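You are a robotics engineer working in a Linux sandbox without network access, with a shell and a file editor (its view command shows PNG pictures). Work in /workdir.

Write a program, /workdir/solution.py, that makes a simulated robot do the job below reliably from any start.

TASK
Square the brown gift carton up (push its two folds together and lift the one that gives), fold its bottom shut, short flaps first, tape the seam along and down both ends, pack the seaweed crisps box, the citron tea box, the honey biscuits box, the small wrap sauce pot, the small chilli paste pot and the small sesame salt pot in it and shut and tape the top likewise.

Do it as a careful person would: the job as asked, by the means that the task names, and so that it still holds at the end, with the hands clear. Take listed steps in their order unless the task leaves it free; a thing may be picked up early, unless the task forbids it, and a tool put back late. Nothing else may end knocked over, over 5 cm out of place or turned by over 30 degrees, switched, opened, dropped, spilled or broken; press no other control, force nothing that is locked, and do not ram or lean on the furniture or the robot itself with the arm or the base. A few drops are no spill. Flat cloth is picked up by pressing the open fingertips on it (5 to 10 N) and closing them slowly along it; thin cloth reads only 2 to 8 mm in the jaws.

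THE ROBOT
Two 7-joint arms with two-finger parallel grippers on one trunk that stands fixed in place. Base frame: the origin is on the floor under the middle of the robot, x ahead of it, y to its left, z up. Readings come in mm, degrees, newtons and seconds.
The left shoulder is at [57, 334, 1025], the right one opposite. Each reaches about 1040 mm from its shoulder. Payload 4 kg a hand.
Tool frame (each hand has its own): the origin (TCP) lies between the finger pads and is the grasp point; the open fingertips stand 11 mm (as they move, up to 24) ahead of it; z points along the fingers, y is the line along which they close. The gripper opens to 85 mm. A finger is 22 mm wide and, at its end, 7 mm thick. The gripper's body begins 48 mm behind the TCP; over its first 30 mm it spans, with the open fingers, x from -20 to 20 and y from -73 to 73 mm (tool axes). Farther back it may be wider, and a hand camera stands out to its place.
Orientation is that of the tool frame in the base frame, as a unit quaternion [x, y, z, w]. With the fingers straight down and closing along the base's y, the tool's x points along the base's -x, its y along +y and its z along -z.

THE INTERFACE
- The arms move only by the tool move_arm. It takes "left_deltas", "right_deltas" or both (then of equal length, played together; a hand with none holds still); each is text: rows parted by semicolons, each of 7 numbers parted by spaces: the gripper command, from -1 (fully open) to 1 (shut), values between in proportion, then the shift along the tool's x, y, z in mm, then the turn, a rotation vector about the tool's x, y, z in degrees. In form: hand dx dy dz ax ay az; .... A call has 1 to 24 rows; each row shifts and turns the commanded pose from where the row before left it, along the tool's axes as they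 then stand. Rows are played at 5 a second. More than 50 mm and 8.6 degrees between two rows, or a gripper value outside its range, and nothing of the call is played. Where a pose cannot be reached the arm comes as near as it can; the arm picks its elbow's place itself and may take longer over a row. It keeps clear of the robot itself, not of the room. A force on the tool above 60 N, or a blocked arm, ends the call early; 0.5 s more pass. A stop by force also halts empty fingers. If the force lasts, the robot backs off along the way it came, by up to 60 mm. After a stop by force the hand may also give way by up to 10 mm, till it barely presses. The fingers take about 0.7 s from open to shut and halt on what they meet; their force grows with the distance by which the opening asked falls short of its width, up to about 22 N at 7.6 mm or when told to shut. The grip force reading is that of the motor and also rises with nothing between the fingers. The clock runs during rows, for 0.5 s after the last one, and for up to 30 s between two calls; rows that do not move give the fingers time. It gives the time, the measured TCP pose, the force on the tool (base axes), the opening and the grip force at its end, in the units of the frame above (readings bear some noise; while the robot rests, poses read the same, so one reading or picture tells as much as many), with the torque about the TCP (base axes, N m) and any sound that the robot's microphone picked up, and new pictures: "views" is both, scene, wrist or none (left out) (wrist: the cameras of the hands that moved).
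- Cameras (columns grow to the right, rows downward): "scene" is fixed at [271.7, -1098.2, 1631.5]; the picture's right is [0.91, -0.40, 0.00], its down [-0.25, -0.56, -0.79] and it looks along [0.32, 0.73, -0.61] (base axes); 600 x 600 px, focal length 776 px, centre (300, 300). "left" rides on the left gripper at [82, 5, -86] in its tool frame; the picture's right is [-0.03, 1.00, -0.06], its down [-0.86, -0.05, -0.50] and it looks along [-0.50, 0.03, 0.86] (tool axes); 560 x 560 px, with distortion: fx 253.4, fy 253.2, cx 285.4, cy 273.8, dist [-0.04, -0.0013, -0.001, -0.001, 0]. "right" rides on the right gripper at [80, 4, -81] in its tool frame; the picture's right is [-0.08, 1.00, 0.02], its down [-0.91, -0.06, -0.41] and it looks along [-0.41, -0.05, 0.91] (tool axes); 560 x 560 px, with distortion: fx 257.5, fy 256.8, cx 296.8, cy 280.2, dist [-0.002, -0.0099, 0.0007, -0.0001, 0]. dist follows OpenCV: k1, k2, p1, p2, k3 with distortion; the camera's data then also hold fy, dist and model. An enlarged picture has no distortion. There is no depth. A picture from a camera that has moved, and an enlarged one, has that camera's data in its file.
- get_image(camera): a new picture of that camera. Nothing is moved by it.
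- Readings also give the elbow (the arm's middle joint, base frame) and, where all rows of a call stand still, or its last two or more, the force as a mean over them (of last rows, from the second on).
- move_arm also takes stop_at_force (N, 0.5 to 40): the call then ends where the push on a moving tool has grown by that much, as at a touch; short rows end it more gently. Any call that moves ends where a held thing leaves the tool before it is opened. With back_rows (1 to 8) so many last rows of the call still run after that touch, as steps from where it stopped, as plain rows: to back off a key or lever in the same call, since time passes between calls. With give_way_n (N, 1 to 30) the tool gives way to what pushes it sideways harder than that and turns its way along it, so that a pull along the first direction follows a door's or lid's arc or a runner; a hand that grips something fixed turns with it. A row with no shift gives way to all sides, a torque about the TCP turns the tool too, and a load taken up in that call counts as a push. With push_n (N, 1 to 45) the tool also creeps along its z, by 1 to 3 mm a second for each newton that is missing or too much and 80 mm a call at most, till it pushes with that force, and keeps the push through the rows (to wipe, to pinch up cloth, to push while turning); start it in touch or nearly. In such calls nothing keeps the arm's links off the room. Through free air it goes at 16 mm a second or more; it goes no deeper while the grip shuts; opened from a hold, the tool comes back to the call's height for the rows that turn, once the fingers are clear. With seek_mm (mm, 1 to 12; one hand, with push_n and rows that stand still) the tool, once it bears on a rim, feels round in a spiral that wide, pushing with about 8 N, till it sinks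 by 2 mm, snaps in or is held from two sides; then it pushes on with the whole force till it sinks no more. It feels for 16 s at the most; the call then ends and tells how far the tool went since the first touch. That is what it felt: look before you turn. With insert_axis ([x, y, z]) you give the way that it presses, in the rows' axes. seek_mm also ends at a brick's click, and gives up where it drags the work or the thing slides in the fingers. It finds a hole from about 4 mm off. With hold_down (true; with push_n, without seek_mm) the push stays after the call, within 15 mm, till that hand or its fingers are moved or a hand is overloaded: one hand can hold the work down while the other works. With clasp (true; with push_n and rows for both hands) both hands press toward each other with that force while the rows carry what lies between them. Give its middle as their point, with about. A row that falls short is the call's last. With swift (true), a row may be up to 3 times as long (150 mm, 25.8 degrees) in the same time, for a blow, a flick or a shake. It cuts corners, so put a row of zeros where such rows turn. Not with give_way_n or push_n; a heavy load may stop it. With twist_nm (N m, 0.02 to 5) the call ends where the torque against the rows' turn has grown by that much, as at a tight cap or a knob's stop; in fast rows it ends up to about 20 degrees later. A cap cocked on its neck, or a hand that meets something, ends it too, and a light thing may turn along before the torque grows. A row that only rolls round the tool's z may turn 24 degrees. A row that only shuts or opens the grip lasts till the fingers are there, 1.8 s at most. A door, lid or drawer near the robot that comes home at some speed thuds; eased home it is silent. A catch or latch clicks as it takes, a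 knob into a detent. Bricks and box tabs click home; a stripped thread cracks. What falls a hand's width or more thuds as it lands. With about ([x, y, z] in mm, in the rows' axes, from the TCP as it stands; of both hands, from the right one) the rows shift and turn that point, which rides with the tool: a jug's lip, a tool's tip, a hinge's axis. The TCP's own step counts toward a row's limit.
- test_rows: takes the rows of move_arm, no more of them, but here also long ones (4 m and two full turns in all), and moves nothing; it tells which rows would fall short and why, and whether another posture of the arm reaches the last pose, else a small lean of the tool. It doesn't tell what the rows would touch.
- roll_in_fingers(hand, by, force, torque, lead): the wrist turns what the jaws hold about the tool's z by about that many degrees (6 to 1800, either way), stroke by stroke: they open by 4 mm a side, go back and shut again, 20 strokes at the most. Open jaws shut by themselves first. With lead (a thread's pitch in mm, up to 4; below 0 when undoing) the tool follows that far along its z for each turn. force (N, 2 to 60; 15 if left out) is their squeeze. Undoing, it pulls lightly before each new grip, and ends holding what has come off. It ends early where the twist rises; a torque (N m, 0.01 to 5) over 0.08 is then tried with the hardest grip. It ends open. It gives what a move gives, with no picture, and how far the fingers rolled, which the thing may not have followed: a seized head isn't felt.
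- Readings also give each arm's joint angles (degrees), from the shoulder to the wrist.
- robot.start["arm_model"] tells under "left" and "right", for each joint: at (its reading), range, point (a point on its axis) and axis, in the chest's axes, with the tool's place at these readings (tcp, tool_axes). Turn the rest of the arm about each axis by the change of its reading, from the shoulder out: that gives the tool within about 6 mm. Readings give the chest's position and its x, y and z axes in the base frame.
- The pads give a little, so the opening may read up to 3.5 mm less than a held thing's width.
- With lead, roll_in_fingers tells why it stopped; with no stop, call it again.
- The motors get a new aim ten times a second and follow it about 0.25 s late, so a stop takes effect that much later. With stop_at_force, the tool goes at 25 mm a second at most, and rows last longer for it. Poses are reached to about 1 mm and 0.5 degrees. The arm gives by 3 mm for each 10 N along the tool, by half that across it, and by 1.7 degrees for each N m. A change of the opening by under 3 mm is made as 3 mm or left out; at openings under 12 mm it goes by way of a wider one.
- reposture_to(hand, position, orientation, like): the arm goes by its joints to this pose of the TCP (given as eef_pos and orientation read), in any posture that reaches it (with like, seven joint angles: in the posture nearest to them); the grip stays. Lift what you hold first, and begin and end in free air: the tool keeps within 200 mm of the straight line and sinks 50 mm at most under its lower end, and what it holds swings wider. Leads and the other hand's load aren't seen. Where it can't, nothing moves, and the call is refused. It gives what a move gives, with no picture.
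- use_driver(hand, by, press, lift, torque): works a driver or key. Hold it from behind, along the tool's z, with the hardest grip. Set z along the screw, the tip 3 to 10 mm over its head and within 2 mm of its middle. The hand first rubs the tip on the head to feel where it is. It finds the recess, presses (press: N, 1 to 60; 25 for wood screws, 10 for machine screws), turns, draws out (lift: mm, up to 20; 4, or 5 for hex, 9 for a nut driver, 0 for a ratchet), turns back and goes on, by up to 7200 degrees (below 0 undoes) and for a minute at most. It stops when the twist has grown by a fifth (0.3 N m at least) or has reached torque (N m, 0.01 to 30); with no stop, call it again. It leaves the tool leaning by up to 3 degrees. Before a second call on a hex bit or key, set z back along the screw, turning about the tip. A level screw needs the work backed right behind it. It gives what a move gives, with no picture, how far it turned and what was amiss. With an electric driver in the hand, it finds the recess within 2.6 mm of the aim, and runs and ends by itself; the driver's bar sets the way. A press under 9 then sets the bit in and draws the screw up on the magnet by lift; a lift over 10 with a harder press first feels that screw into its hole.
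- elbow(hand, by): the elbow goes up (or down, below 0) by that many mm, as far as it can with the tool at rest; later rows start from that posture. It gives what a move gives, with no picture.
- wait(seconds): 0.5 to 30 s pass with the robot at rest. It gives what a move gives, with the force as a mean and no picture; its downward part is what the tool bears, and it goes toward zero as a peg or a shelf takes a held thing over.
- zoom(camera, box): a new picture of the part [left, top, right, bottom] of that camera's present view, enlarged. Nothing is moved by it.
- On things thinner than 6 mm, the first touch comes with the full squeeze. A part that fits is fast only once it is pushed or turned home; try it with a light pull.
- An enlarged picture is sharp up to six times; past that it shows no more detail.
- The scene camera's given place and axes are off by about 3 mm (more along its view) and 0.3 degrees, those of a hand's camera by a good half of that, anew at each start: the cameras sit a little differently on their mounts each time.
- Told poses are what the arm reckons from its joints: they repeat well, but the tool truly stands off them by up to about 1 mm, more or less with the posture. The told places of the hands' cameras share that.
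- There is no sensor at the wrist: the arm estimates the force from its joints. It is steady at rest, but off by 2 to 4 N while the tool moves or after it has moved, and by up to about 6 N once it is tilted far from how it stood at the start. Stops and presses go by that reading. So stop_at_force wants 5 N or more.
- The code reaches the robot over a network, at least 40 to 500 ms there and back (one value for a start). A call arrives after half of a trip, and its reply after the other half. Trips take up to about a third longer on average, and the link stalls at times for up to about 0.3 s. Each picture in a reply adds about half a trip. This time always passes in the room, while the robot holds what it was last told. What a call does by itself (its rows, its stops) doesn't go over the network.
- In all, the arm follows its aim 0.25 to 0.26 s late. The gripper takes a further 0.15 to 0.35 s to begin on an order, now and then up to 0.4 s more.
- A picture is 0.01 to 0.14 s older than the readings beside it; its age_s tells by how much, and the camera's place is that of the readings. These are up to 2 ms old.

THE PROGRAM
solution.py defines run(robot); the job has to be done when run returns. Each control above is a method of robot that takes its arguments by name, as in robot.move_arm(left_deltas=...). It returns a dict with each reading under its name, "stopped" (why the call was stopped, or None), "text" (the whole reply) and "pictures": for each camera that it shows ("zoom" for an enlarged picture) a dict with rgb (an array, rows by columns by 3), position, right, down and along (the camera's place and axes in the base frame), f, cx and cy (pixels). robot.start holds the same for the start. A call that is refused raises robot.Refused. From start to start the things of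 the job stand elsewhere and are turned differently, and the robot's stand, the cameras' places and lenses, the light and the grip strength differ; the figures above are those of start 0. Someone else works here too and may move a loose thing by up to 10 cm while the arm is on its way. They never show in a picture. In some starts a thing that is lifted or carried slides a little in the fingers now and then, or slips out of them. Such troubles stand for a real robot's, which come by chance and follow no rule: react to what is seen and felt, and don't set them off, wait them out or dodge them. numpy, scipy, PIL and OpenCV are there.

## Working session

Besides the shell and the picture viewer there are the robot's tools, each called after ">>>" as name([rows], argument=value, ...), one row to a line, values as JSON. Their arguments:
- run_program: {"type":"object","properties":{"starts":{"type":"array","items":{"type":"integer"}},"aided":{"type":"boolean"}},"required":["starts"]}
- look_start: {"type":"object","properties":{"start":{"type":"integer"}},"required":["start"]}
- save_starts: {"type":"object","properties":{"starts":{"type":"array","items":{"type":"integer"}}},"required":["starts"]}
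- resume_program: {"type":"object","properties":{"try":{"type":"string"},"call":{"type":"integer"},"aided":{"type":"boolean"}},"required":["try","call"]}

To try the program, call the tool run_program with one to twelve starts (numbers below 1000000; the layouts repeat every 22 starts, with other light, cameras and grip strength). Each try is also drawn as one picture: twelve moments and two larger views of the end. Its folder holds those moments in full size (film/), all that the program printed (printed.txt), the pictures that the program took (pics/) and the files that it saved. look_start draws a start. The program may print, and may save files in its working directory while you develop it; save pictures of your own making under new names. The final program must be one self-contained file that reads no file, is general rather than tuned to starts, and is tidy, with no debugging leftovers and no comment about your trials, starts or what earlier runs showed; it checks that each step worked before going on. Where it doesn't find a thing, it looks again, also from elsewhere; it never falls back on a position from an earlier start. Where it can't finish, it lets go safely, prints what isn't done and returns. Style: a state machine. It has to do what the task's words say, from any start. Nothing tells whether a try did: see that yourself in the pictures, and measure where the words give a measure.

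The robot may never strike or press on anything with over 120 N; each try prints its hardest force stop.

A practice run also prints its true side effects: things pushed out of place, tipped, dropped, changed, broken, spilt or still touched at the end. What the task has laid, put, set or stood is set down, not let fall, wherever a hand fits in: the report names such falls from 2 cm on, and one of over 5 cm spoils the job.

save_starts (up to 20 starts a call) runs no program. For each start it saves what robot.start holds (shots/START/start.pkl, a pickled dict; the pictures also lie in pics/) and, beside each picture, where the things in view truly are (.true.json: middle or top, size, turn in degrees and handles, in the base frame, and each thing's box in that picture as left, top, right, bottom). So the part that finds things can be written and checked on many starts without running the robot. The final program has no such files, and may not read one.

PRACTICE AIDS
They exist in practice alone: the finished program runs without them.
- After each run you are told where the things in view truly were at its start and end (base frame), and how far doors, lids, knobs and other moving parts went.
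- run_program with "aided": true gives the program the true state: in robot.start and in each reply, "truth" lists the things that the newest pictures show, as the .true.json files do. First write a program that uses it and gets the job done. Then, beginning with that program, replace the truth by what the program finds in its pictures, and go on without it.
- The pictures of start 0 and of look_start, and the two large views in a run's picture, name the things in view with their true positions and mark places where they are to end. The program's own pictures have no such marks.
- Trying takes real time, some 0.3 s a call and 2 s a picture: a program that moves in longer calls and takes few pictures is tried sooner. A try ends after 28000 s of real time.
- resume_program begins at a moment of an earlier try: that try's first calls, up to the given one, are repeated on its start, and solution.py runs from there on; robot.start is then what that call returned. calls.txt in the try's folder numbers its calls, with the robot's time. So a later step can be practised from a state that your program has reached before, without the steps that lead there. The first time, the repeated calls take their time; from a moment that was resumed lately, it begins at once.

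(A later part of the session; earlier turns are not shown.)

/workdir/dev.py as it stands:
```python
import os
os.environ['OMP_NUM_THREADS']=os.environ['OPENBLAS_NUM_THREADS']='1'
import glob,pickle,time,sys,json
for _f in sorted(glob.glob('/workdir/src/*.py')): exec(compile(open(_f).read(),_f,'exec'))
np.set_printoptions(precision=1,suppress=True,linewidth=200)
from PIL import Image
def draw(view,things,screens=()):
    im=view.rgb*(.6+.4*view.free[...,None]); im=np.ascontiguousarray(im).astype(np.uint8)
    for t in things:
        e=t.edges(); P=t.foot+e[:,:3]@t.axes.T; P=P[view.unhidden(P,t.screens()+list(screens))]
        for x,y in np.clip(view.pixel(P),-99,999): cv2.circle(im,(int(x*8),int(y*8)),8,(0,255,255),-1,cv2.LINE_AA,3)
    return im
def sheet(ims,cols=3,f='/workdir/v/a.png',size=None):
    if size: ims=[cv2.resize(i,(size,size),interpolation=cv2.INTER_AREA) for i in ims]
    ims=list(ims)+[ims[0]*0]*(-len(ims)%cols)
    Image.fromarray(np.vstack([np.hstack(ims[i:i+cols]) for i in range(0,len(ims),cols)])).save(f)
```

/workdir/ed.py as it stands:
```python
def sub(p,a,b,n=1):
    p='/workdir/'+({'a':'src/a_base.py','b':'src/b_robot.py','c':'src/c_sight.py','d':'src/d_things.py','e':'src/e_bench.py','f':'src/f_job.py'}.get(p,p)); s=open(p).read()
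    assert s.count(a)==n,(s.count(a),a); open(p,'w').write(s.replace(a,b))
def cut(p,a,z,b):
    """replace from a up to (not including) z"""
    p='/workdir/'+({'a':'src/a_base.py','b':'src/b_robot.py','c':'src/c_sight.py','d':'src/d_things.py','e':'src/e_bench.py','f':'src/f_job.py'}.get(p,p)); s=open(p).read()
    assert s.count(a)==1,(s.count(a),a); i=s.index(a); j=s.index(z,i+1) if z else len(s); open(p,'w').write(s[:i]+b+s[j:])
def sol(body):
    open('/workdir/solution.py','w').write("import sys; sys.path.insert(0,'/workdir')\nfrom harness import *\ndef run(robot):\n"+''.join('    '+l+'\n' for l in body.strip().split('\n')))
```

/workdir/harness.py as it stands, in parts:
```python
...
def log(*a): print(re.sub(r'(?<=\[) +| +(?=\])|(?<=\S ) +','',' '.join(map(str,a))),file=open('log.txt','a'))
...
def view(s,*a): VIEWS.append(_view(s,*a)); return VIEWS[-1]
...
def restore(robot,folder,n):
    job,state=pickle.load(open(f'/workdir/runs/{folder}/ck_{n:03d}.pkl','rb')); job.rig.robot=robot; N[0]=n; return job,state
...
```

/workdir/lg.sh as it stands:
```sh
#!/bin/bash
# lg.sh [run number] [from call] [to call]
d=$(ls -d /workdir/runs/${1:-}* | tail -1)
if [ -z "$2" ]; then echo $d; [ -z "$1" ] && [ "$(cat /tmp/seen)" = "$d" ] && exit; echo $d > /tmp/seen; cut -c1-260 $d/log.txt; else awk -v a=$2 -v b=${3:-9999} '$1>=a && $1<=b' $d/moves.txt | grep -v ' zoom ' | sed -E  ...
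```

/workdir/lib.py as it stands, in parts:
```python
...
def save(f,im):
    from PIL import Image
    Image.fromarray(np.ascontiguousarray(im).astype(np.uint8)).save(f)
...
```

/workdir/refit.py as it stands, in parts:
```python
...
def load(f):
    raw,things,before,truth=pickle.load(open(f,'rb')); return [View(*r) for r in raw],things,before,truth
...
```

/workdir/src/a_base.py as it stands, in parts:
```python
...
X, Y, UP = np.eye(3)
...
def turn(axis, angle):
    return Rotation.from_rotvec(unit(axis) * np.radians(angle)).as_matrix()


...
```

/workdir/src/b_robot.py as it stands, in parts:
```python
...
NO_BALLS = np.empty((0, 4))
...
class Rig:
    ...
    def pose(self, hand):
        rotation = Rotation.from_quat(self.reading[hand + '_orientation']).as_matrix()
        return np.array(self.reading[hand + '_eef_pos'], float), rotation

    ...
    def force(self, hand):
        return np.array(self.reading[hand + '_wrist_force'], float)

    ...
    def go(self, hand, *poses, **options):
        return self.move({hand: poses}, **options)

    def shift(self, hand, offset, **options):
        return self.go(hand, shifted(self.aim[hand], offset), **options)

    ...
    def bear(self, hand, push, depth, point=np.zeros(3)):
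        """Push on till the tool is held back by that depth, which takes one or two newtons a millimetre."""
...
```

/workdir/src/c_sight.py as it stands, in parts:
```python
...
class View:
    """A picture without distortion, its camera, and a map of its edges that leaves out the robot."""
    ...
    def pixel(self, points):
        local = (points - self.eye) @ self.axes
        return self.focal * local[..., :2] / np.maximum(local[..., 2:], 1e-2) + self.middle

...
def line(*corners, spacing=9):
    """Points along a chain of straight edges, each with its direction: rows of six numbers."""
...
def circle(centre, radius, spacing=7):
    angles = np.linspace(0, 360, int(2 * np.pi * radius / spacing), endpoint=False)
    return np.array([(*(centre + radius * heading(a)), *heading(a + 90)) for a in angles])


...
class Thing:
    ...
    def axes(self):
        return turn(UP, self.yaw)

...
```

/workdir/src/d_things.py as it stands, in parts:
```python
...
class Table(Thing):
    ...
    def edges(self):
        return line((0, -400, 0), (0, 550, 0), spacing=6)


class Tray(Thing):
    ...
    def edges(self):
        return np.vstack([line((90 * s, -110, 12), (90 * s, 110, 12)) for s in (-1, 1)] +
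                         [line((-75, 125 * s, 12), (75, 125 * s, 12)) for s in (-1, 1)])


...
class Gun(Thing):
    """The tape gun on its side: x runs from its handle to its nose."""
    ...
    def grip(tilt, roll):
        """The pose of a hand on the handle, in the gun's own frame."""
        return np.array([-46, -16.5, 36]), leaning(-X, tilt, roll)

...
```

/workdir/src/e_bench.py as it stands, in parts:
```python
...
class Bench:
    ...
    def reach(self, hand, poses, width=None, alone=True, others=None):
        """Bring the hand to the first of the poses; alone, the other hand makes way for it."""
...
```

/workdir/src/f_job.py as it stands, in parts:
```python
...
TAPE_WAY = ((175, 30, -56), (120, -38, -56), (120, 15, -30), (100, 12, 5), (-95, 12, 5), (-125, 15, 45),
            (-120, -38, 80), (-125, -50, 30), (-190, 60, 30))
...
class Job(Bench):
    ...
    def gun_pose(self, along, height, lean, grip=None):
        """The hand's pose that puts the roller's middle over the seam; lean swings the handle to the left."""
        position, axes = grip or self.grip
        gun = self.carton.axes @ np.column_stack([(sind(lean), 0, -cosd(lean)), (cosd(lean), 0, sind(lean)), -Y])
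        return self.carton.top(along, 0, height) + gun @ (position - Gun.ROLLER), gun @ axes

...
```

```bash
cd /workdir && ./lg.sh 043_start23 | head -42 | cut -c1-150; W=150 ./lg.sh 043_start41 124 165 | grep -v repo
```

```text
/workdir/runs/043_start23
0 SURVEY t=0 real=0
  survey ble 0.44 ard 0.54 ray 0.48 gun 0.44 ton 0.50 pot 0.75 pot 0.59 pot 0.55 box 0.69 box 0.66 box 0.61
12 MAKE_ROOM t=30 real=30
   14 confirm flat carton [574.4 -357.8 732.2] -86.5 s=0.53 err [0.8 -1. -1.8]
19 INSPECT t=45 real=47
   24 locate flat carton [632.6 -366.2 732.2] -99.2 s=0.49 err [1.1 -0.2 -1.8]
24 MAKE_ROOM t=56 real=57
   27 confirm flat carton [631.6 -367.3 732.2] -99.2 s=0.52 err [0.1 -1.3 -1.8]
32 INSPECT t=74 real=77
   37 locate flat carton [679.1 -382.3 732.2] -115.3 s=0.57 err [0.9 0.2 -1.8]
37 MAKE_ROOM t=83 real=85
37 OPEN_UP t=83 real=88
   44 confirm flat carton [677.3 -382.9 731.9] -114.9 s=0.35 err [-0.9 -0.4 -2.1]
57 INSPECT t=137 real=171
   65 locate carton [665.5 -408.6 732.3] -115.3 s=0.46 l=2 r=4 n=-6 f=-2 c=24 err [1. -0.1 -1.6] lw=23.5 rw=23.5
65 SQUARE_UP t=154 real=191
   72 confirm carton [662.8 -408.6 732.3] -115.6 s=0.34 l=2 r=4 n=-6 f=-2 c=24 err [-1.7 -0.1 -1.6] rw=23.5
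81 INSPECT t=204 real=250
   88 locate carton [696.8 -340.8 732.3] -114.4 s=0.46 l=3 n=-3 f=-2 c=87 err [0.8 0.7 -2.3] lw=87.1 rw=87.1
88 ROLL_OVER t=220 real=271
   96 confirm carton [696.4 -352.8 732.3] -107.6 s=0.21 l=3 n=-3 f=-2 c=87 err [0.4 -11.3 -2.3] lw=87.1 rw=87.1
FAILED 96 Trouble('the carton is not where it was') roll_over:258 g:51 confirm:118
96 !ROLL_OVER t=244 real=292
96 INSPECT t=244 real=292
   104 locate carton [697.1 -341.2 732.3] -114.4 s=0.46 l=3 n=-6 f=-2 c=87 err [1.1 0.3 -2.3] lw=87.1 rw=87.1
104 ROLL_OVER t=261 real=307
   112 confirm carton [695. -345.2 732.3] -111.4 s=0.20 l=3 n=-6 f=-2 c=87 err [-1. -3.7 -2.3] lw=87.1 rw=87.1
118 INSPECT t=294 real=343
   124 locate carton [611.8 -351.6 732.3] -84.8 s=0.40 r=2 c=91 err [1.3 -1.1 -2.7] lw=89.8 rw=89.8
124 FOLD_SHORT_FLAPS t=306 real=355
   130 confirm carton [610.9 -352.3 732.3] -84.8 s=0.36 r=2 c=91 err [0.4 -1.8 -2.7] lw=89.8 rw=89.8
135 FOLD_LONG_FLAPS t=333 real=388
   139 confirm carton [612.1 -348.7 732.3] -85.5 s=0.29 l=90 r=90 c=91 err [1.6 -0.2 -2.7] lb=91.6 rb=91.9 lw=89.5 rw=89.5
160 TAKE_GUN t=384 real=467
   164 confirm tape gun [606.3 -634. 732.3] -36.9 s=0.55 err [-0.7 0. -1.7] 0
167 TAPE t=403 real=495
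   174 roll:412 heard: rip
   175 roll:413 heard: rip
   177 roll:410 heard: rip
   180 roll:413 heard: rip, rip, rip
   181 roll:413 heard: rip
124 move grasp_gun:382 r p[690.7 -564.3 765.9] lag[0.2 -0.8 0.7] F[-1. 1.1 1.6] w50.4/0.0 
125 move grasp_gun:383 r p[691.4 -564.1 766.3] lag[0.9 -0.6 1.1] F[-0.4 1. 0.9] w22.1/21.2 
126 move take_gun:398 r p[690.7 -563.8 876.1] lag[0.2 -0.3 0.9] F[-0.3 0.7 -4.9] w22.1/20.9 
129 move tape:416 r p[635.3 -573.8 941.] lag[-0.3 -0.1 0.2] F[-0.5 -2. -3.8] w22.1/20.7 
130 move roll:410 r p[636.1 -556.8 940.4] lag[0.3 -0.1 -0.4] F[0.1 -1.2 -4.5] w22.1/20.5 
131 move roll:411 r p[636.3 -550. 941.] lag[0.3 -1.3 0.2] F[0.1 -2.8 -4.6] w22.1/21.0 
132 move roll:412 r p[635.7 -548.2 940.8] lag[-0.3 -3.8 -0.] F[0.5 -5.5 -4.9] w22.1/20.8 
133 move roll:412 r p[635.8 -547.6 940.6] lag[-0.2 -4.3 -0.2] F[0.4 -6.1 -4.7] w22.1/21.0 
134 move roll:413 r p[635.9 -546.9 971.2] lag[-0.1 -3.6 -0.6] F[0. -6.6 -5.9] w22.1/20.1 
135 move tape:418 r p[637.4 -500.8 1065.2] lag[0.7 -0.3 -0.3] F[0.5 -1.5 -5.9] w22.1/21.0 
136 move roll:410 r p[638.3 -370.6 1111.1] lag[-0.3 -0.3 -0.8] F[-0.7 -0.8 -4.5] w22.1/21.4 
137 move roll:411 r p[639.5 -370.4 1109.6] lag[0.9 -0.1 5.7] F[-1.8 0. 4.6] w22.1/20.3 
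138 move roll:413 r p[641.3 -276.2 1109.2] lag[1.3 -1.1 5.3] F[-1.6 -2.2 4.7] w22.1/20.8 
139 move roll:413 r p[642.2 -251.7 1109.4] lag[1.9 -0.4 5.5] F[-0.4 -1.6 5.2] w22.1/20.8 
140 move tape:421 l p[645.5 -170.2 969.9] lag[0.2 1. 0.2] F[1.5 0.2 -0.3] w84.9/0.1 
143 move tape:423 r p[644.2 -177.3 1109.3] lag[2.7 -1. 5.4] F[-0.7 -1.7 7.4] w22.1/21.3 
144 move tape:424 r p[646.3 -10.5 1065.2] lag[2.4 0.3 -0.5] F[-0.6 -0.7 -3.] w22.1/20.4 
145 move tape:424 r p[646.8 54.1 961.1] lag[2. 0.7 -0.1] F[0.3 -1.5 -2.9] w22.1/20.8 
146 move tape:434 l p[439.3 525.2 1084.8] lag[0.2 -0.1 0.2] F[1.7 0.7 -2.] w29.9/0.1 
149 move tape:435 l p[615.2 -228.9 933.5] lag[0.2 0. 2.6] F[1. 3.5 3.3] w29.7/0.1 
150 move tape:436 l p[614.6 -229.5 929.3] lag[-0.4 -0.6 4.8] F[-0.7 2.8 5.1] w29.9/0.4 
151 move tape:436 l p[614.2 -230.1 928.8] lag[-0.8 -1.2 8.5] F[-0.5 2.5 7.9] w30.8/0.8 
152 move roll:410 r p[646.9 54. 961.3] lag[2.1 0.6 0.1] F[-1.1 0.8 -2.9] w22.1/20.9 
153 move roll:411 r p[646.8 46.7 961.8] lag[2.1 1.3 0.6] F[0.1 2.3 -2.6] w22.1/21.3 
154 move roll:412 r p[645.6 43.9 961.7] lag[0.9 3. 0.5] F[0.4 3.3 -2.8] w22.1/20.1 
155 move roll:412 r p[645.3 40.8 961.5] lag[0.7 2.4 0.3] F[-0.3 3.2 -2.5] w22.1/21.0 
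156 move roll:412 r p[646. 38.3 961.1] lag[1.4 2.8 -0.1] F[-0.6 4.1 -3.2] w22.1/20.9 
157 move roll:412 r p[645.2 37.6 961.9] lag[0.7 4.6 0.7] F[-0.1 6. -3.2] w22.1/21.0 
158 move roll:413 r p[645.8 37.5 930.6] lag[1.3 4.5 0.4] F[1.9 5.1 -1.5] w22.1/20.7 
159 move tape:438 r p[646.7 48.1 929.5] lag[1.9 -0.3 -0.7] F[0.9 -1.3 -4.] w22.1/20.7 
160 move tape:439 l p[615.3 -229.1 998.2] lag[0.3 -0.2 0.3] F[1.1 1.5 -0.9] w29.9/0.0 
163 move tape:441 r p[644.7 -51.3 1022.] lag[1.4 -0.2 -0.1] F[-1.2 0.9 -4.6] w22.1/20.6 
164 move tape:441 r p[645.6 -8.9 1042.] lag[1.7 0.1 0.5] F[0.3 -1.3 -4.8] w22.1/21.1 
165 move tape:442 r p[645.7 -0.5 1141.6] lag[1.6 -1. 0.1] F[-1.4 -1.3 -4.5] w22.1/20.8 
```

```bash
cd /workdir && ./lg.sh 043_start23 | sed -n 43,75p | cut -c1-130 | tr -s ' ' | paste -sd' ' | fold -w 3000; W=150 ./lg.sh 043_start23 172 204 | grep -v repo | grep -v ' l p' | cut -d' ' -f1,3,5- | sed 's/w22.*\/[0-9.]*//'; python3 mont.py v/a.png 1 1120 runs/043_start23/$(ls runs/043_start23 | grep o_.*check | head -1) runs/043_start41/$(ls runs/043_start41 | grep o_.*check | head -1) 2>&1 | tail -1; cat mont.py
```

```text
 185 tape:423 heard: rip, rip, rip  195 roll:412 heard: rip  197 roll:413 heard: rip  205 tape:442 heard: snap 205 STOW_GUN t=500 real=653  REFUSED reposture_to right it found no way there; nothing moved 213 INSPECT t=522 real=681  219 locate carton [615.4 -355.5 732.3] -84.9 s=0.28 l=90 r=90 n=90 f=90 c=87 err [1.9 -1. -2.7] bb=90.1 fb=90.2 lb=89.9 rb=89.9 219 CHECK_TAPE t=535 real=693 223 PRESS_FLAPS t=542 real=700 227 TAKE_GUN t=554 real=710  230 confirm tape gun [606.6 -633.9 732.3] -36.9 s=0.56 err [-0.4 0.1 -1.7] 0 233 TAPE t=570 real=732 274 STOW_GUN t=668 real=865  REFUSED reposture_to right it found no way there; nothing moved 282 INSPECT t=691 real=892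  289 locate carton [615.8 -370.1 732.3] -86.1 s=0.32 l=90 r=90 n=90 f=90 c=88 err [1.8 -0.1 -2.7] bb=90.2 fb=90.1 lb=89.9 rb=89. 289 CHECK_TAPE t=705 real=904 293 PRESS_FLAPS t=712 real=911 297 TAKE_GUN t=724 real=919  300 confirm tape gun [610.7 -637.2 732.3] -37.1 s=0.54 err [-1.3 0.8 -1.7] -0 303 TAPE t=740 real=941  310 roll:412 heard: rip  311 roll:413 heard: rip, rip  313 roll:410 heard: rip  316 roll:413 heard: rip, rip, rip  317 roll:413 heard: rip  322 tape:423 heard: rip, rip, rip  333 roll:412 heard: rip  335 roll:413 heard: rip  343 tape:442 heard: snap 343 STOW_GUN t=836 real=1075  REFUSED reposture_to right it found no way there; nothing moved
172 roll:410 p[633.6 -653.1 944.5] lag[-0.1 -0.4 0.5] F[0.3 -0.5 -7.4]  
173 roll:411 p[632.5 -644.7 944.1] lag[-0.6 0.1 0.1] F[0.4 0.4 -6.3]  
174 roll:412 p[631.6 -643.4 944.5] lag[-0.9 -4.9 0.5] F[1.1 -3.3 -6.4]  heard: rip 
175 roll:413 p[631.8 -642.7 974.9] lag[-0.7 -4.2 -0.1] F[-0.6 -2.7 -7.]  heard: rip 
176 tape:418 p[628.5 -596.3 1068.4] lag[-0.4 0.4 -0.3] F[0.6 0.3 -6.]  
177 roll:410 p[617.3 -466.9 1114.7] lag[-0.5 0.1 -0.4] F[0.5 0.4 -6.]  heard: rip 
178 roll:411 p[618. -467.7 1110.] lag[0.2 -0.7 2.9] F[0.3 1. 1.5]  
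179 roll:412 p[617.5 -467.6 1109.9] lag[-0.3 -0.6 4.8] F[0.4 0.7 5.]  
180 roll:413 p[611.3 -372.2 1109.9] lag[1.7 -0.1 4.8] F[0.7 -1.5 3.6]  heard: rip, rip, rip 
181 roll:413 p[608.8 -347.9 1110.] lag[1.2 0.5 4.9] F[0.7 -1.9 4.1]  heard: rip 
185 tape:423 p[603.8 -274.3 1109.7] lag[2.7 -0.6 4.6] F[0.5 -1. 6.4]  heard: rip, rip, rip 
186 tape:424 p[589. -111.7 1074.8] lag[1.7 1. -0.6] F[1.1 0.6 -5.6]  
187 tape:424 p[582.6 -44.1 964.1] lag[1.2 0.7 -0.3] F[1.2 2.3 -4.8]  
193 roll:410 p[582.6 -44. 963.8] lag[1.2 0.8 -0.6] F[1.8 1.4 -4.5]  
194 roll:411 p[583.1 -52.8 964.4] lag[1. -0.1 0.] F[2.4 2.4 -4.3]  
195 roll:412 p[583.2 -55.3 964.5] lag[0.6 3.7 0.1] F[1.6 7.6 -4.7]  heard: rip 
196 roll:412 p[583.2 -56.1 964.4] lag[0.4 4.7 0.] F[1.4 8.3 -4.4]  
197 roll:413 p[583.8 -56.7 933.5] lag[1. 4.1 0.1] F[0.6 6.6 -4.6]  heard: rip 
198 tape:438 p[583.8 -49. 932.7] lag[2. 0.8 -0.7] F[1.3 1.5 -5.8]  
203 tape:441 p[592.2 -149. 1025.2] lag[1.8 -0.1 -0.1] F[1.4 0.7 -5.7]  
204 tape:441 p[588.3 -106.5 1044.2] lag[1.5 0.5 -0.5] F[0.4 0. -4.5]  
import sys
from PIL import Image
out=sys.argv[1]; cols=int(sys.argv[2]); sz=int(sys.argv[3]); fs=sys.argv[4:]
rows=(len(fs)+cols-1)//cols
W=Image.new('RGB',(cols*sz,rows*sz))
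for i,f in enumerate(fs):
    im=Image.open(f).convert('RGB'); k=sz/max(im.size)
    W.paste(im.resize((int(im.size[0]*k),int(im.size[1]*k)),Image.LANCZOS),((i%cols)*sz,(i//cols)*sz))
W.save(out)
```

View /workdir/v/a.png

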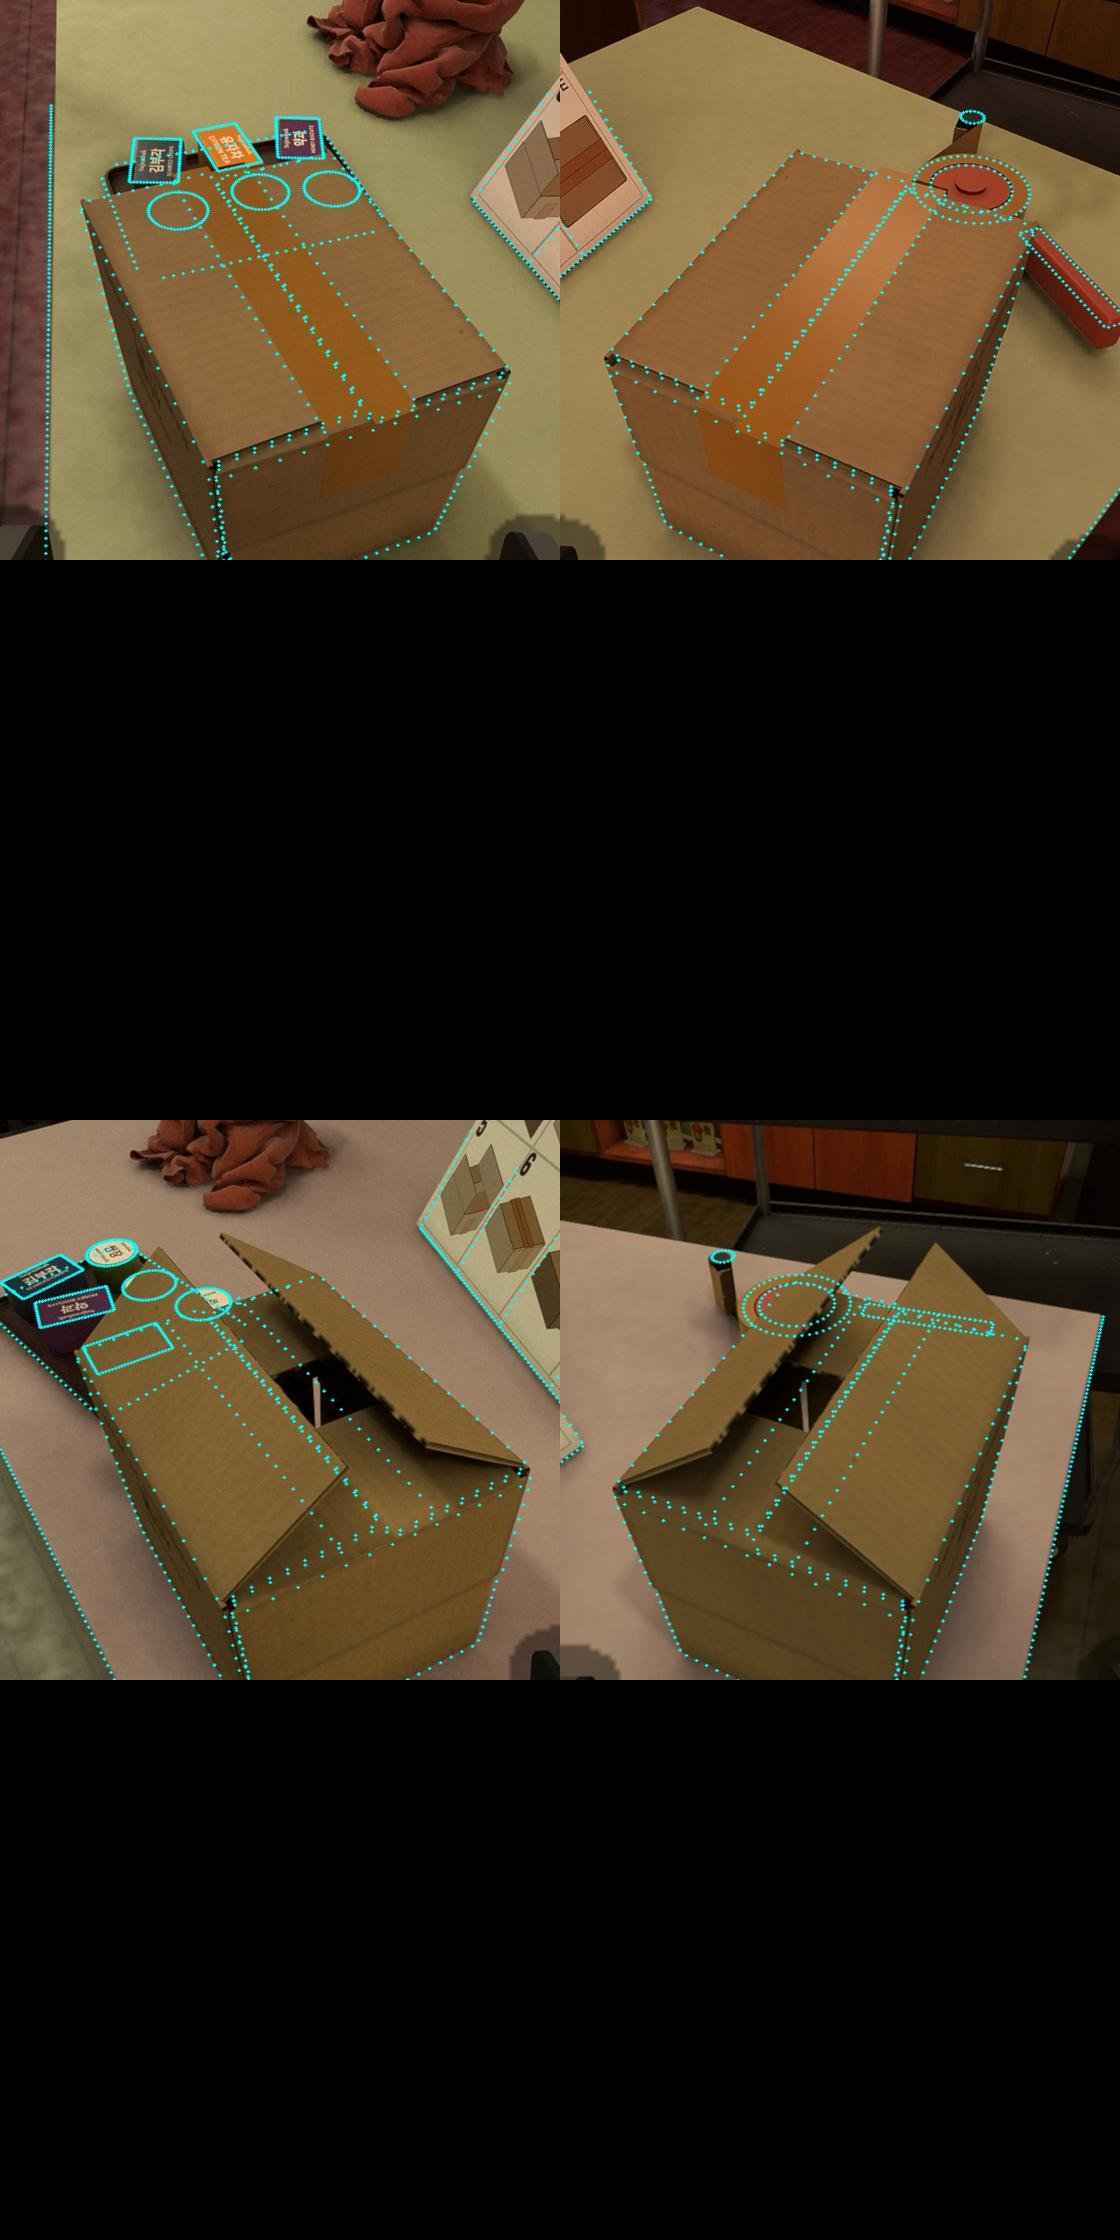

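```bash
cd /workdir && sed -i 's/^W=Image.new.*/ims=[Image.open(f).convert("RGB") for f in fs]; hz=int(sz*ims[0].size[1]\/ims[0].size[0]); W=Image.new("RGB",(cols*sz,rows*hz))/; s/(i\/\/cols)\*sz/(i\/\/cols)*hz/' mont.py; for r in "238 246" "308 315"; do W=150 ./lg.sh 043_start23 $r | grep -v repo | grep -v ' l p' | cut -d' ' -f1,3,5- | sed 's/w22.*\/[0-9.]*//'; done; grep -E "TAPE|STOW|roll:412 heard" runs/043_start23/log.txt | cut -c1-22 | tail -14 | paste -sd' '; ls runs/043_start41/film; grep -E "^(12[6-9]|13[0-9])" runs/043_start41/calls.txt | cut -c1-60 | sed -n '1p;8p;12p'
```

```text
238 roll:410 p[637.8 -657.9 944.2] lag[-0.5 -0.3 0.2] F[-0.1 1.5 -6.8]  
239 roll:411 p[637.1 -652.7 944.2] lag[-0.5 -3.1 0.2] F[0.5 -2.8 -7.6]  
240 roll:412 p[636.7 -652.5 944.7] lag[-0.7 -4.5 0.7] F[0.7 -4.3 -8.5]  
241 roll:413 p[636.7 -652.6 975.1] lag[-0.7 -4.6 0.1] F[0.2 -3.6 -7.4]  
242 tape:418 p[633.6 -602. 1068.6] lag[0.3 -0.4 -0.1] F[-0.2 1.3 -5.8]  
243 roll:410 p[621.7 -472. 1116.2] lag[-0.1 -0.1 1.1] F[0.4 -0.1 -2.1]  
244 roll:411 p[622.7 -473.1 1115.9] lag[0.9 -1.2 8.8] F[0.2 -0.7 11.1]  
245 roll:412 p[622.8 -473. 1115.9] lag[1. -1.1 4.8] F[0.8 -0.6 4.2]  
246 roll:413 p[615.3 -377.8 1116.2] lag[2. -0.7 5.1] F[0.8 -1.5 5.4]  
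308 roll:410 p[632.2 -673.1 944.1] lag[0. -0.5 0.1] F[-0.3 0.4 -6.7]  
309 roll:411 p[631.2 -667.6 944.4] lag[-0.5 -3. 0.4] F[1.1 -2.5 -7.6]  
310 roll:412 p[630.4 -667. 944.3] lag[-1.1 -4.9 0.3] F[1.5 -4.6 -7.3]  heard: rip 
311 roll:413 p[630.5 -666.2 975.1] lag[-1. -4.1 0.1] F[0.5 -3. -8.8]  heard: rip, rip 
312 tape:418 p[628.4 -616.7 1068.4] lag[-0. -0.2 -0.3] F[-0.2 -0.4 -6.4]  
313 roll:410 p[619.4 -486.2 1115.4] lag[-0.3 0.4 0.3] F[0.1 -0.5 -6.2]  heard: rip 
314 roll:411 p[620.2 -487.5 1113.5] lag[0.5 -0.9 6.4] F[-0.6 0. 5.5]  
315 roll:412 p[620. -487.7 1113.4] lag[0.3 -1.1 4.9] F[-0.1 0.3 3.7]  
303 TAPE t=740 real=94    310 roll:412 heard:    333 roll:412 heard: 343 STOW_GUN t=836 rea 358 CHECK_TAPE t=874 r 372 TAPE t=909 real=11    379 roll:412 heard:    402 roll:412 heard: 413 STOW_GUN t=1008 re 428 CHECK_TAPE t=1045  442 TAPE t=1080 real=1    470 roll:412 heard: 481 STOW_GUN t=1178 re 496 CHECK_TAPE t=1215 
00_0s.png
01_33s.png
02_58s.png
03_85s.png
04_114s.png
05_149s.png
06_204s.png
07_256s.png
08_323s.png
09_408s.png
10_505s.png
11_599s.png
126 303.1 s move_arm
133 316.6 s move_arm
137 326.4 s move_arm
```

```bash
cd /workdir && cat >> harness.py <<'EOF'
GI=[]
def gunshot(job,tag=''):
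    rig=job.rig; v=rig.view('right'); p,A=rig.pose('right'); g,G=job.grip; R=A@G.T; o=p-R@g
    im=np.ascontiguousarray(v.rgb).astype(np.uint8)
    for x,y in np.clip(v.pixel(o+job.gun.edges()[:,:3]@R.T),-99,999): cv2.circle(im,(int(x*8),int(y*8)),8,(0,255,255),-1,cv2.LINE_AA,3)
    GI.append(im); sheet(GI,len(GI),'gun.jpg'); t=TRUTH.get('red tape gun')
    pickle.dump((v.raw,(p,A),job.grip),open('g_%03d.pkl'%N[0],'wb'))
    log('  G',N[0],tag,(np.array(t['centre'])-o)@R if t else None, t if len(GI)==1 else '')
EOF
cat > /tmp/e.py <<'EOF'
from ed import *
sol('''j,_=restore(robot,'043_start41',126); rig=j.rig; C=j.carton
gunshot(j,'lifted')
j.reach('right',[j.gun_pose(*s) for s in TAPE_WAY],alone=False,others=NO_BALLS); gunshot(j,'reached')
roller=j.grip[1].T@(Gun.ROLLER-j.grip[0]); right=C.axes[:,0]
rig.go('right',j.gun_pose(145,-38,-56),j.gun_pose(121,-35,-56),step=12)
for d in (6,8,10,12):
    rig.bear('right',-right,d,roller); log(d,rig.force('right'),rig.reading['right_wrist_torque'],rig.pose('right')[0])
    rig.shift('right',8*UP,step=4); rig.shift('right',-8*UP,step=4)
gunshot(j,'pressed')
''')
EOF
./py /tmp/e.py
```

```text
(no output)
```

>>> resume_program(try="043_start41", call=126, aided=true)

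```text
start 41: the program ran to its end; ended at 328 s after 21 calls; force stops 0; side effects: gift carton back bottom is still touched; gift carton front bottom is still touched; gift gun is still touched; picture: runs/044_start41/film.png
truly, at the start (base frame, mm): brown gift carton middle [670.0, -205.0, 732.0], turned -111.0 degrees; seaweed crisps box middle [623.0, 172.0, 752.0], turned 11.0 degrees; brown gift carton inside top [633.0, -190.0, 814.0], turned -111.0 degrees; citron tea box middle [643.0, 3.0, 752.0], turned -6.0 degrees; honey biscuits box middle [629.0, 98.0, 752.0], turned 166.0 degrees; small wrap sauce pot middle [702.0, 169.0, 752.0], turned -91.0 degrees; small chilli paste pot middle [706.0, 86.0, 752.0], turned -53.0 degrees; small sesame salt pot middle [735.0, 21.0, 752.0], turned 173.0 degrees; brown gift carton back bottom flap middle [532.0, -323.0, 742.0], turned to 0.0 degrees (shut 90.0, open 0.0); brown gift carton right bottom flap middle [527.0, -348.0, 735.0], turned to -0.0 degrees (shut 90.0, open 0.0); brown gift carton front bottom flap middle [590.0, -174.0, 732.0], turned to 0.0 degrees (shut 90.0, open 0.0); brown gift carton left bottom flap middle [602.0, -152.0, 739.0], turned to 0.0 degrees (shut 90.0, open 0.0); brown gift carton back wall middle [613.0, -354.0, 742.0], turned to 178.0 degrees (shut 90.0, open 0.0); goods tray middle [664.0, 96.0, 736.0], turned 7.0 degrees; brown gift carton left wall middle [679.0, -181.0, 739.0], turned to 2.0 degrees (shut 90.0, open 0.0); brown gift carton back top flap middle [693.0, -385.0, 742.0], turned to 0.0 degrees (shut 90.0, open 0.0)
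truly, at the end (base frame, mm): brown gift carton middle [567.0, -245.0, 857.0], turned -90.0 degrees; seaweed crisps box middle [623.0, 172.0, 752.0], turned 11.0 degrees; citron tea box middle [643.0, 3.0, 752.0], turned -6.0 degrees; honey biscuits box middle [629.0, 98.0, 752.0], turned 166.0 degrees; small wrap sauce pot middle [702.0, 169.0, 752.0], turned -91.0 degrees; small chilli paste pot middle [706.0, 86.0, 752.0], turned -53.0 degrees; small sesame salt pot middle [735.0, 21.0, 752.0], turned 173.0 degrees; brown gift carton left bottom flap middle [648.0, -183.0, 899.0], turned to 89.7 degrees (shut 90.0, open 0.0); brown gift carton front bottom flap middle [608.0, -246.0, 903.0], turned to 89.8 degrees (shut 90.0, open 0.0); brown gift carton back bottom flap middle [690.0, -253.0, 903.0], turned to 89.2 degrees (shut 90.0, open 0.0); brown gift carton left wall middle [650.0, -142.0, 857.0], turned to 87.6 degrees (shut 90.0, open 0.0); red tape gun middle [649.0, -511.0, 900.0], turned 81.0 degrees; brown gift carton back wall middle [731.0, -253.0, 857.0], turned to 92.4 degrees (shut 90.0, open 0.0); brown gift carton right bottom flap middle [650.0, -315.0, 899.0], turned to 89.7 degrees (shut 90.0, open 0.0); brown gift carton left top flap middle [650.0, -142.0, 775.0], turned to -0.0 degrees (shut 90.0, open 0.0); brown gift carton right wall middle [648.0, -356.0, 857.0], turned to 87.6 degrees (shut 90.0, open 0.0)
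truly, parts that move: brown gift carton back bottom flap turns from 90 (shut) to 0 (open) degrees: 0 at the start, 0 to 90 on the way, 89.2 at the end; brown gift carton right bottom flap turns from 90 (shut) to 0 (open) degrees: -0 at the start, -0 to 91.1 on the way, 89.7 at the end; brown gift carton front bottom flap turns from 90 (shut) to 0 (open) degrees: 0 at the start, -0.5 to 89.8 on the way, 89.8 at the end; brown gift carton left bottom flap turns from 90 (shut) to 0 (open) degrees: 0 at the start, 0 to 91.1 on the way, 89.7 at the end; brown gift carton back wall turns from 90 (shut) to 0 (open) degrees: 178 at the start, 45 to 178 on the way, 92.4 at the end; brown gift carton left wall turns from 90 (shut) to 0 (open) degrees: 2 at the start, 2 to 135 on the way, 87.6 at the end; brown gift carton back top flap turns from 90 (shut) to 0 (open) degrees: 0 at the start, 0 to 3.1 on the way, 2.8 at the end; brown gift carton front top flap turns from 90 (shut) to 0 (open) degrees: 0 at the start, -0.5 to 1 on the way, 0.1 at the end
```

```bash
cd /workdir && ./lg.sh 044; python3 mont.py v/a.png 1 1260 runs/044*/gun.jpg
```

```text
/workdir/runs/044_start41
  G 127 lifted [2.8 0.1 27.] {'name': 'red tape gun', 'centre': [739.0, -546.0, 867.0], 'size': [307.0, 125.0, 58.0], 'yaw': 1.0, 'tilt': 3, 'foot_top_z': [830.0, 904.0], 'handles': [[646.0, -565.0, 872.0]]}
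  G 130 reached [2.5 1.1 23.4] 
6 [1.3 -6.2 -3.8] [-0.55, -0.02, 0.28] [636.1 -548.3 943.7]
8 [0.8 -7.9 -4.2] [-0.69, -0.13, 0.27] [635. -546.6 943.8]
10 [-0.7 -8.1 -3.4] [-0.75, -0.01, 0.01] [635.3 -544.8 944.4]
12 [0.7 -9.8 -3.7] [-0.83, -0.25, -0.01] [635.6 -540. 944.4]
  G 147 pressed [1. 4.9 23.5] 
```

View /workdir/v/a.png

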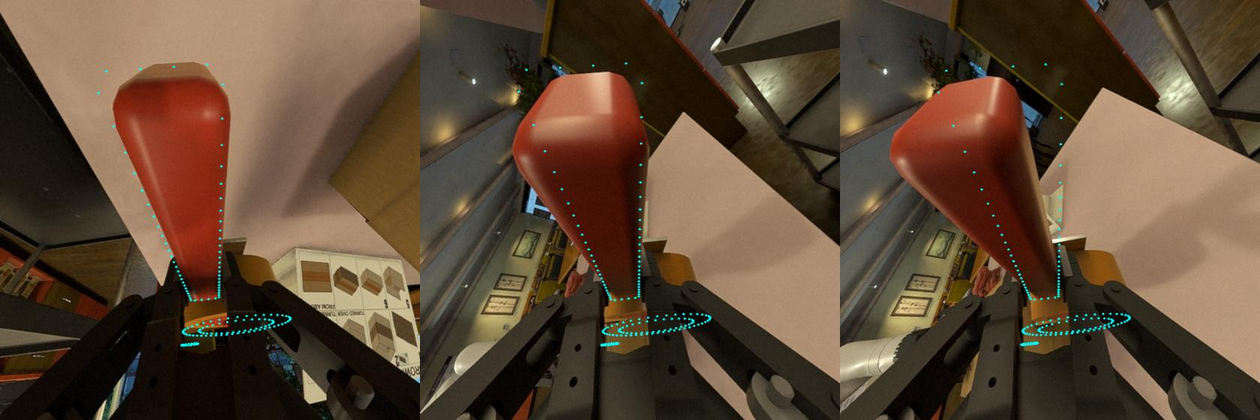

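```bash
cd /workdir && cat > /tmp/t.py <<'EOF'
from dev import *
ims=[]
for n,th,dx in((127,2.5,2.8),(130,7,2.5)):
    raw,(p,A),(g,G)=pickle.load(open(glob.glob('runs/044*/g_%d.pkl'%n)[0],'rb')); v=View(*raw)
    R=A@G.T; piv=np.array([-44,-16.5,30]); T=turn(Y,th)
    E=np.vstack([line((-146,y,37),(-25,y,37),spacing=3) for y in(-27.5,-5.5)]+[line((-153,-22,z),(-153,-11,z),spacing=1.5) for z in(22,)]+[line((-23,-24,44),(-23,-9,44),spacing=3)]+[circle((36,10,z),52.5,5) for z in(5,55)]+[line((-48,8,4),(8,8,4),(8,-42,4),spacing=4)])[:,:3]
    P=p+((E+(dx,0,0)-piv)@T.T+piv-g)@R.T
    k=2; im=cv2.resize(np.clip(v.rgb*1.5,0,255).astype(np.uint8),None,fx=k,fy=k,interpolation=cv2.INTER_CUBIC)
    for x,y in (v.pixel(P)+.5)*k: cv2.circle(im,(int(x*8),int(y*8)),6,(0,255,255),-1,cv2.LINE_AA,3)
    ims.append(im[120:980,220:860]); print((v.eye-p)@R+g)
Image.fromarray(np.hstack(ims)).save('v/a.png')
EOF
./py /tmp/t.py
```

```text
[-152.2  -11.1   77.3]
[-152.1  -11.1   77.7]
```

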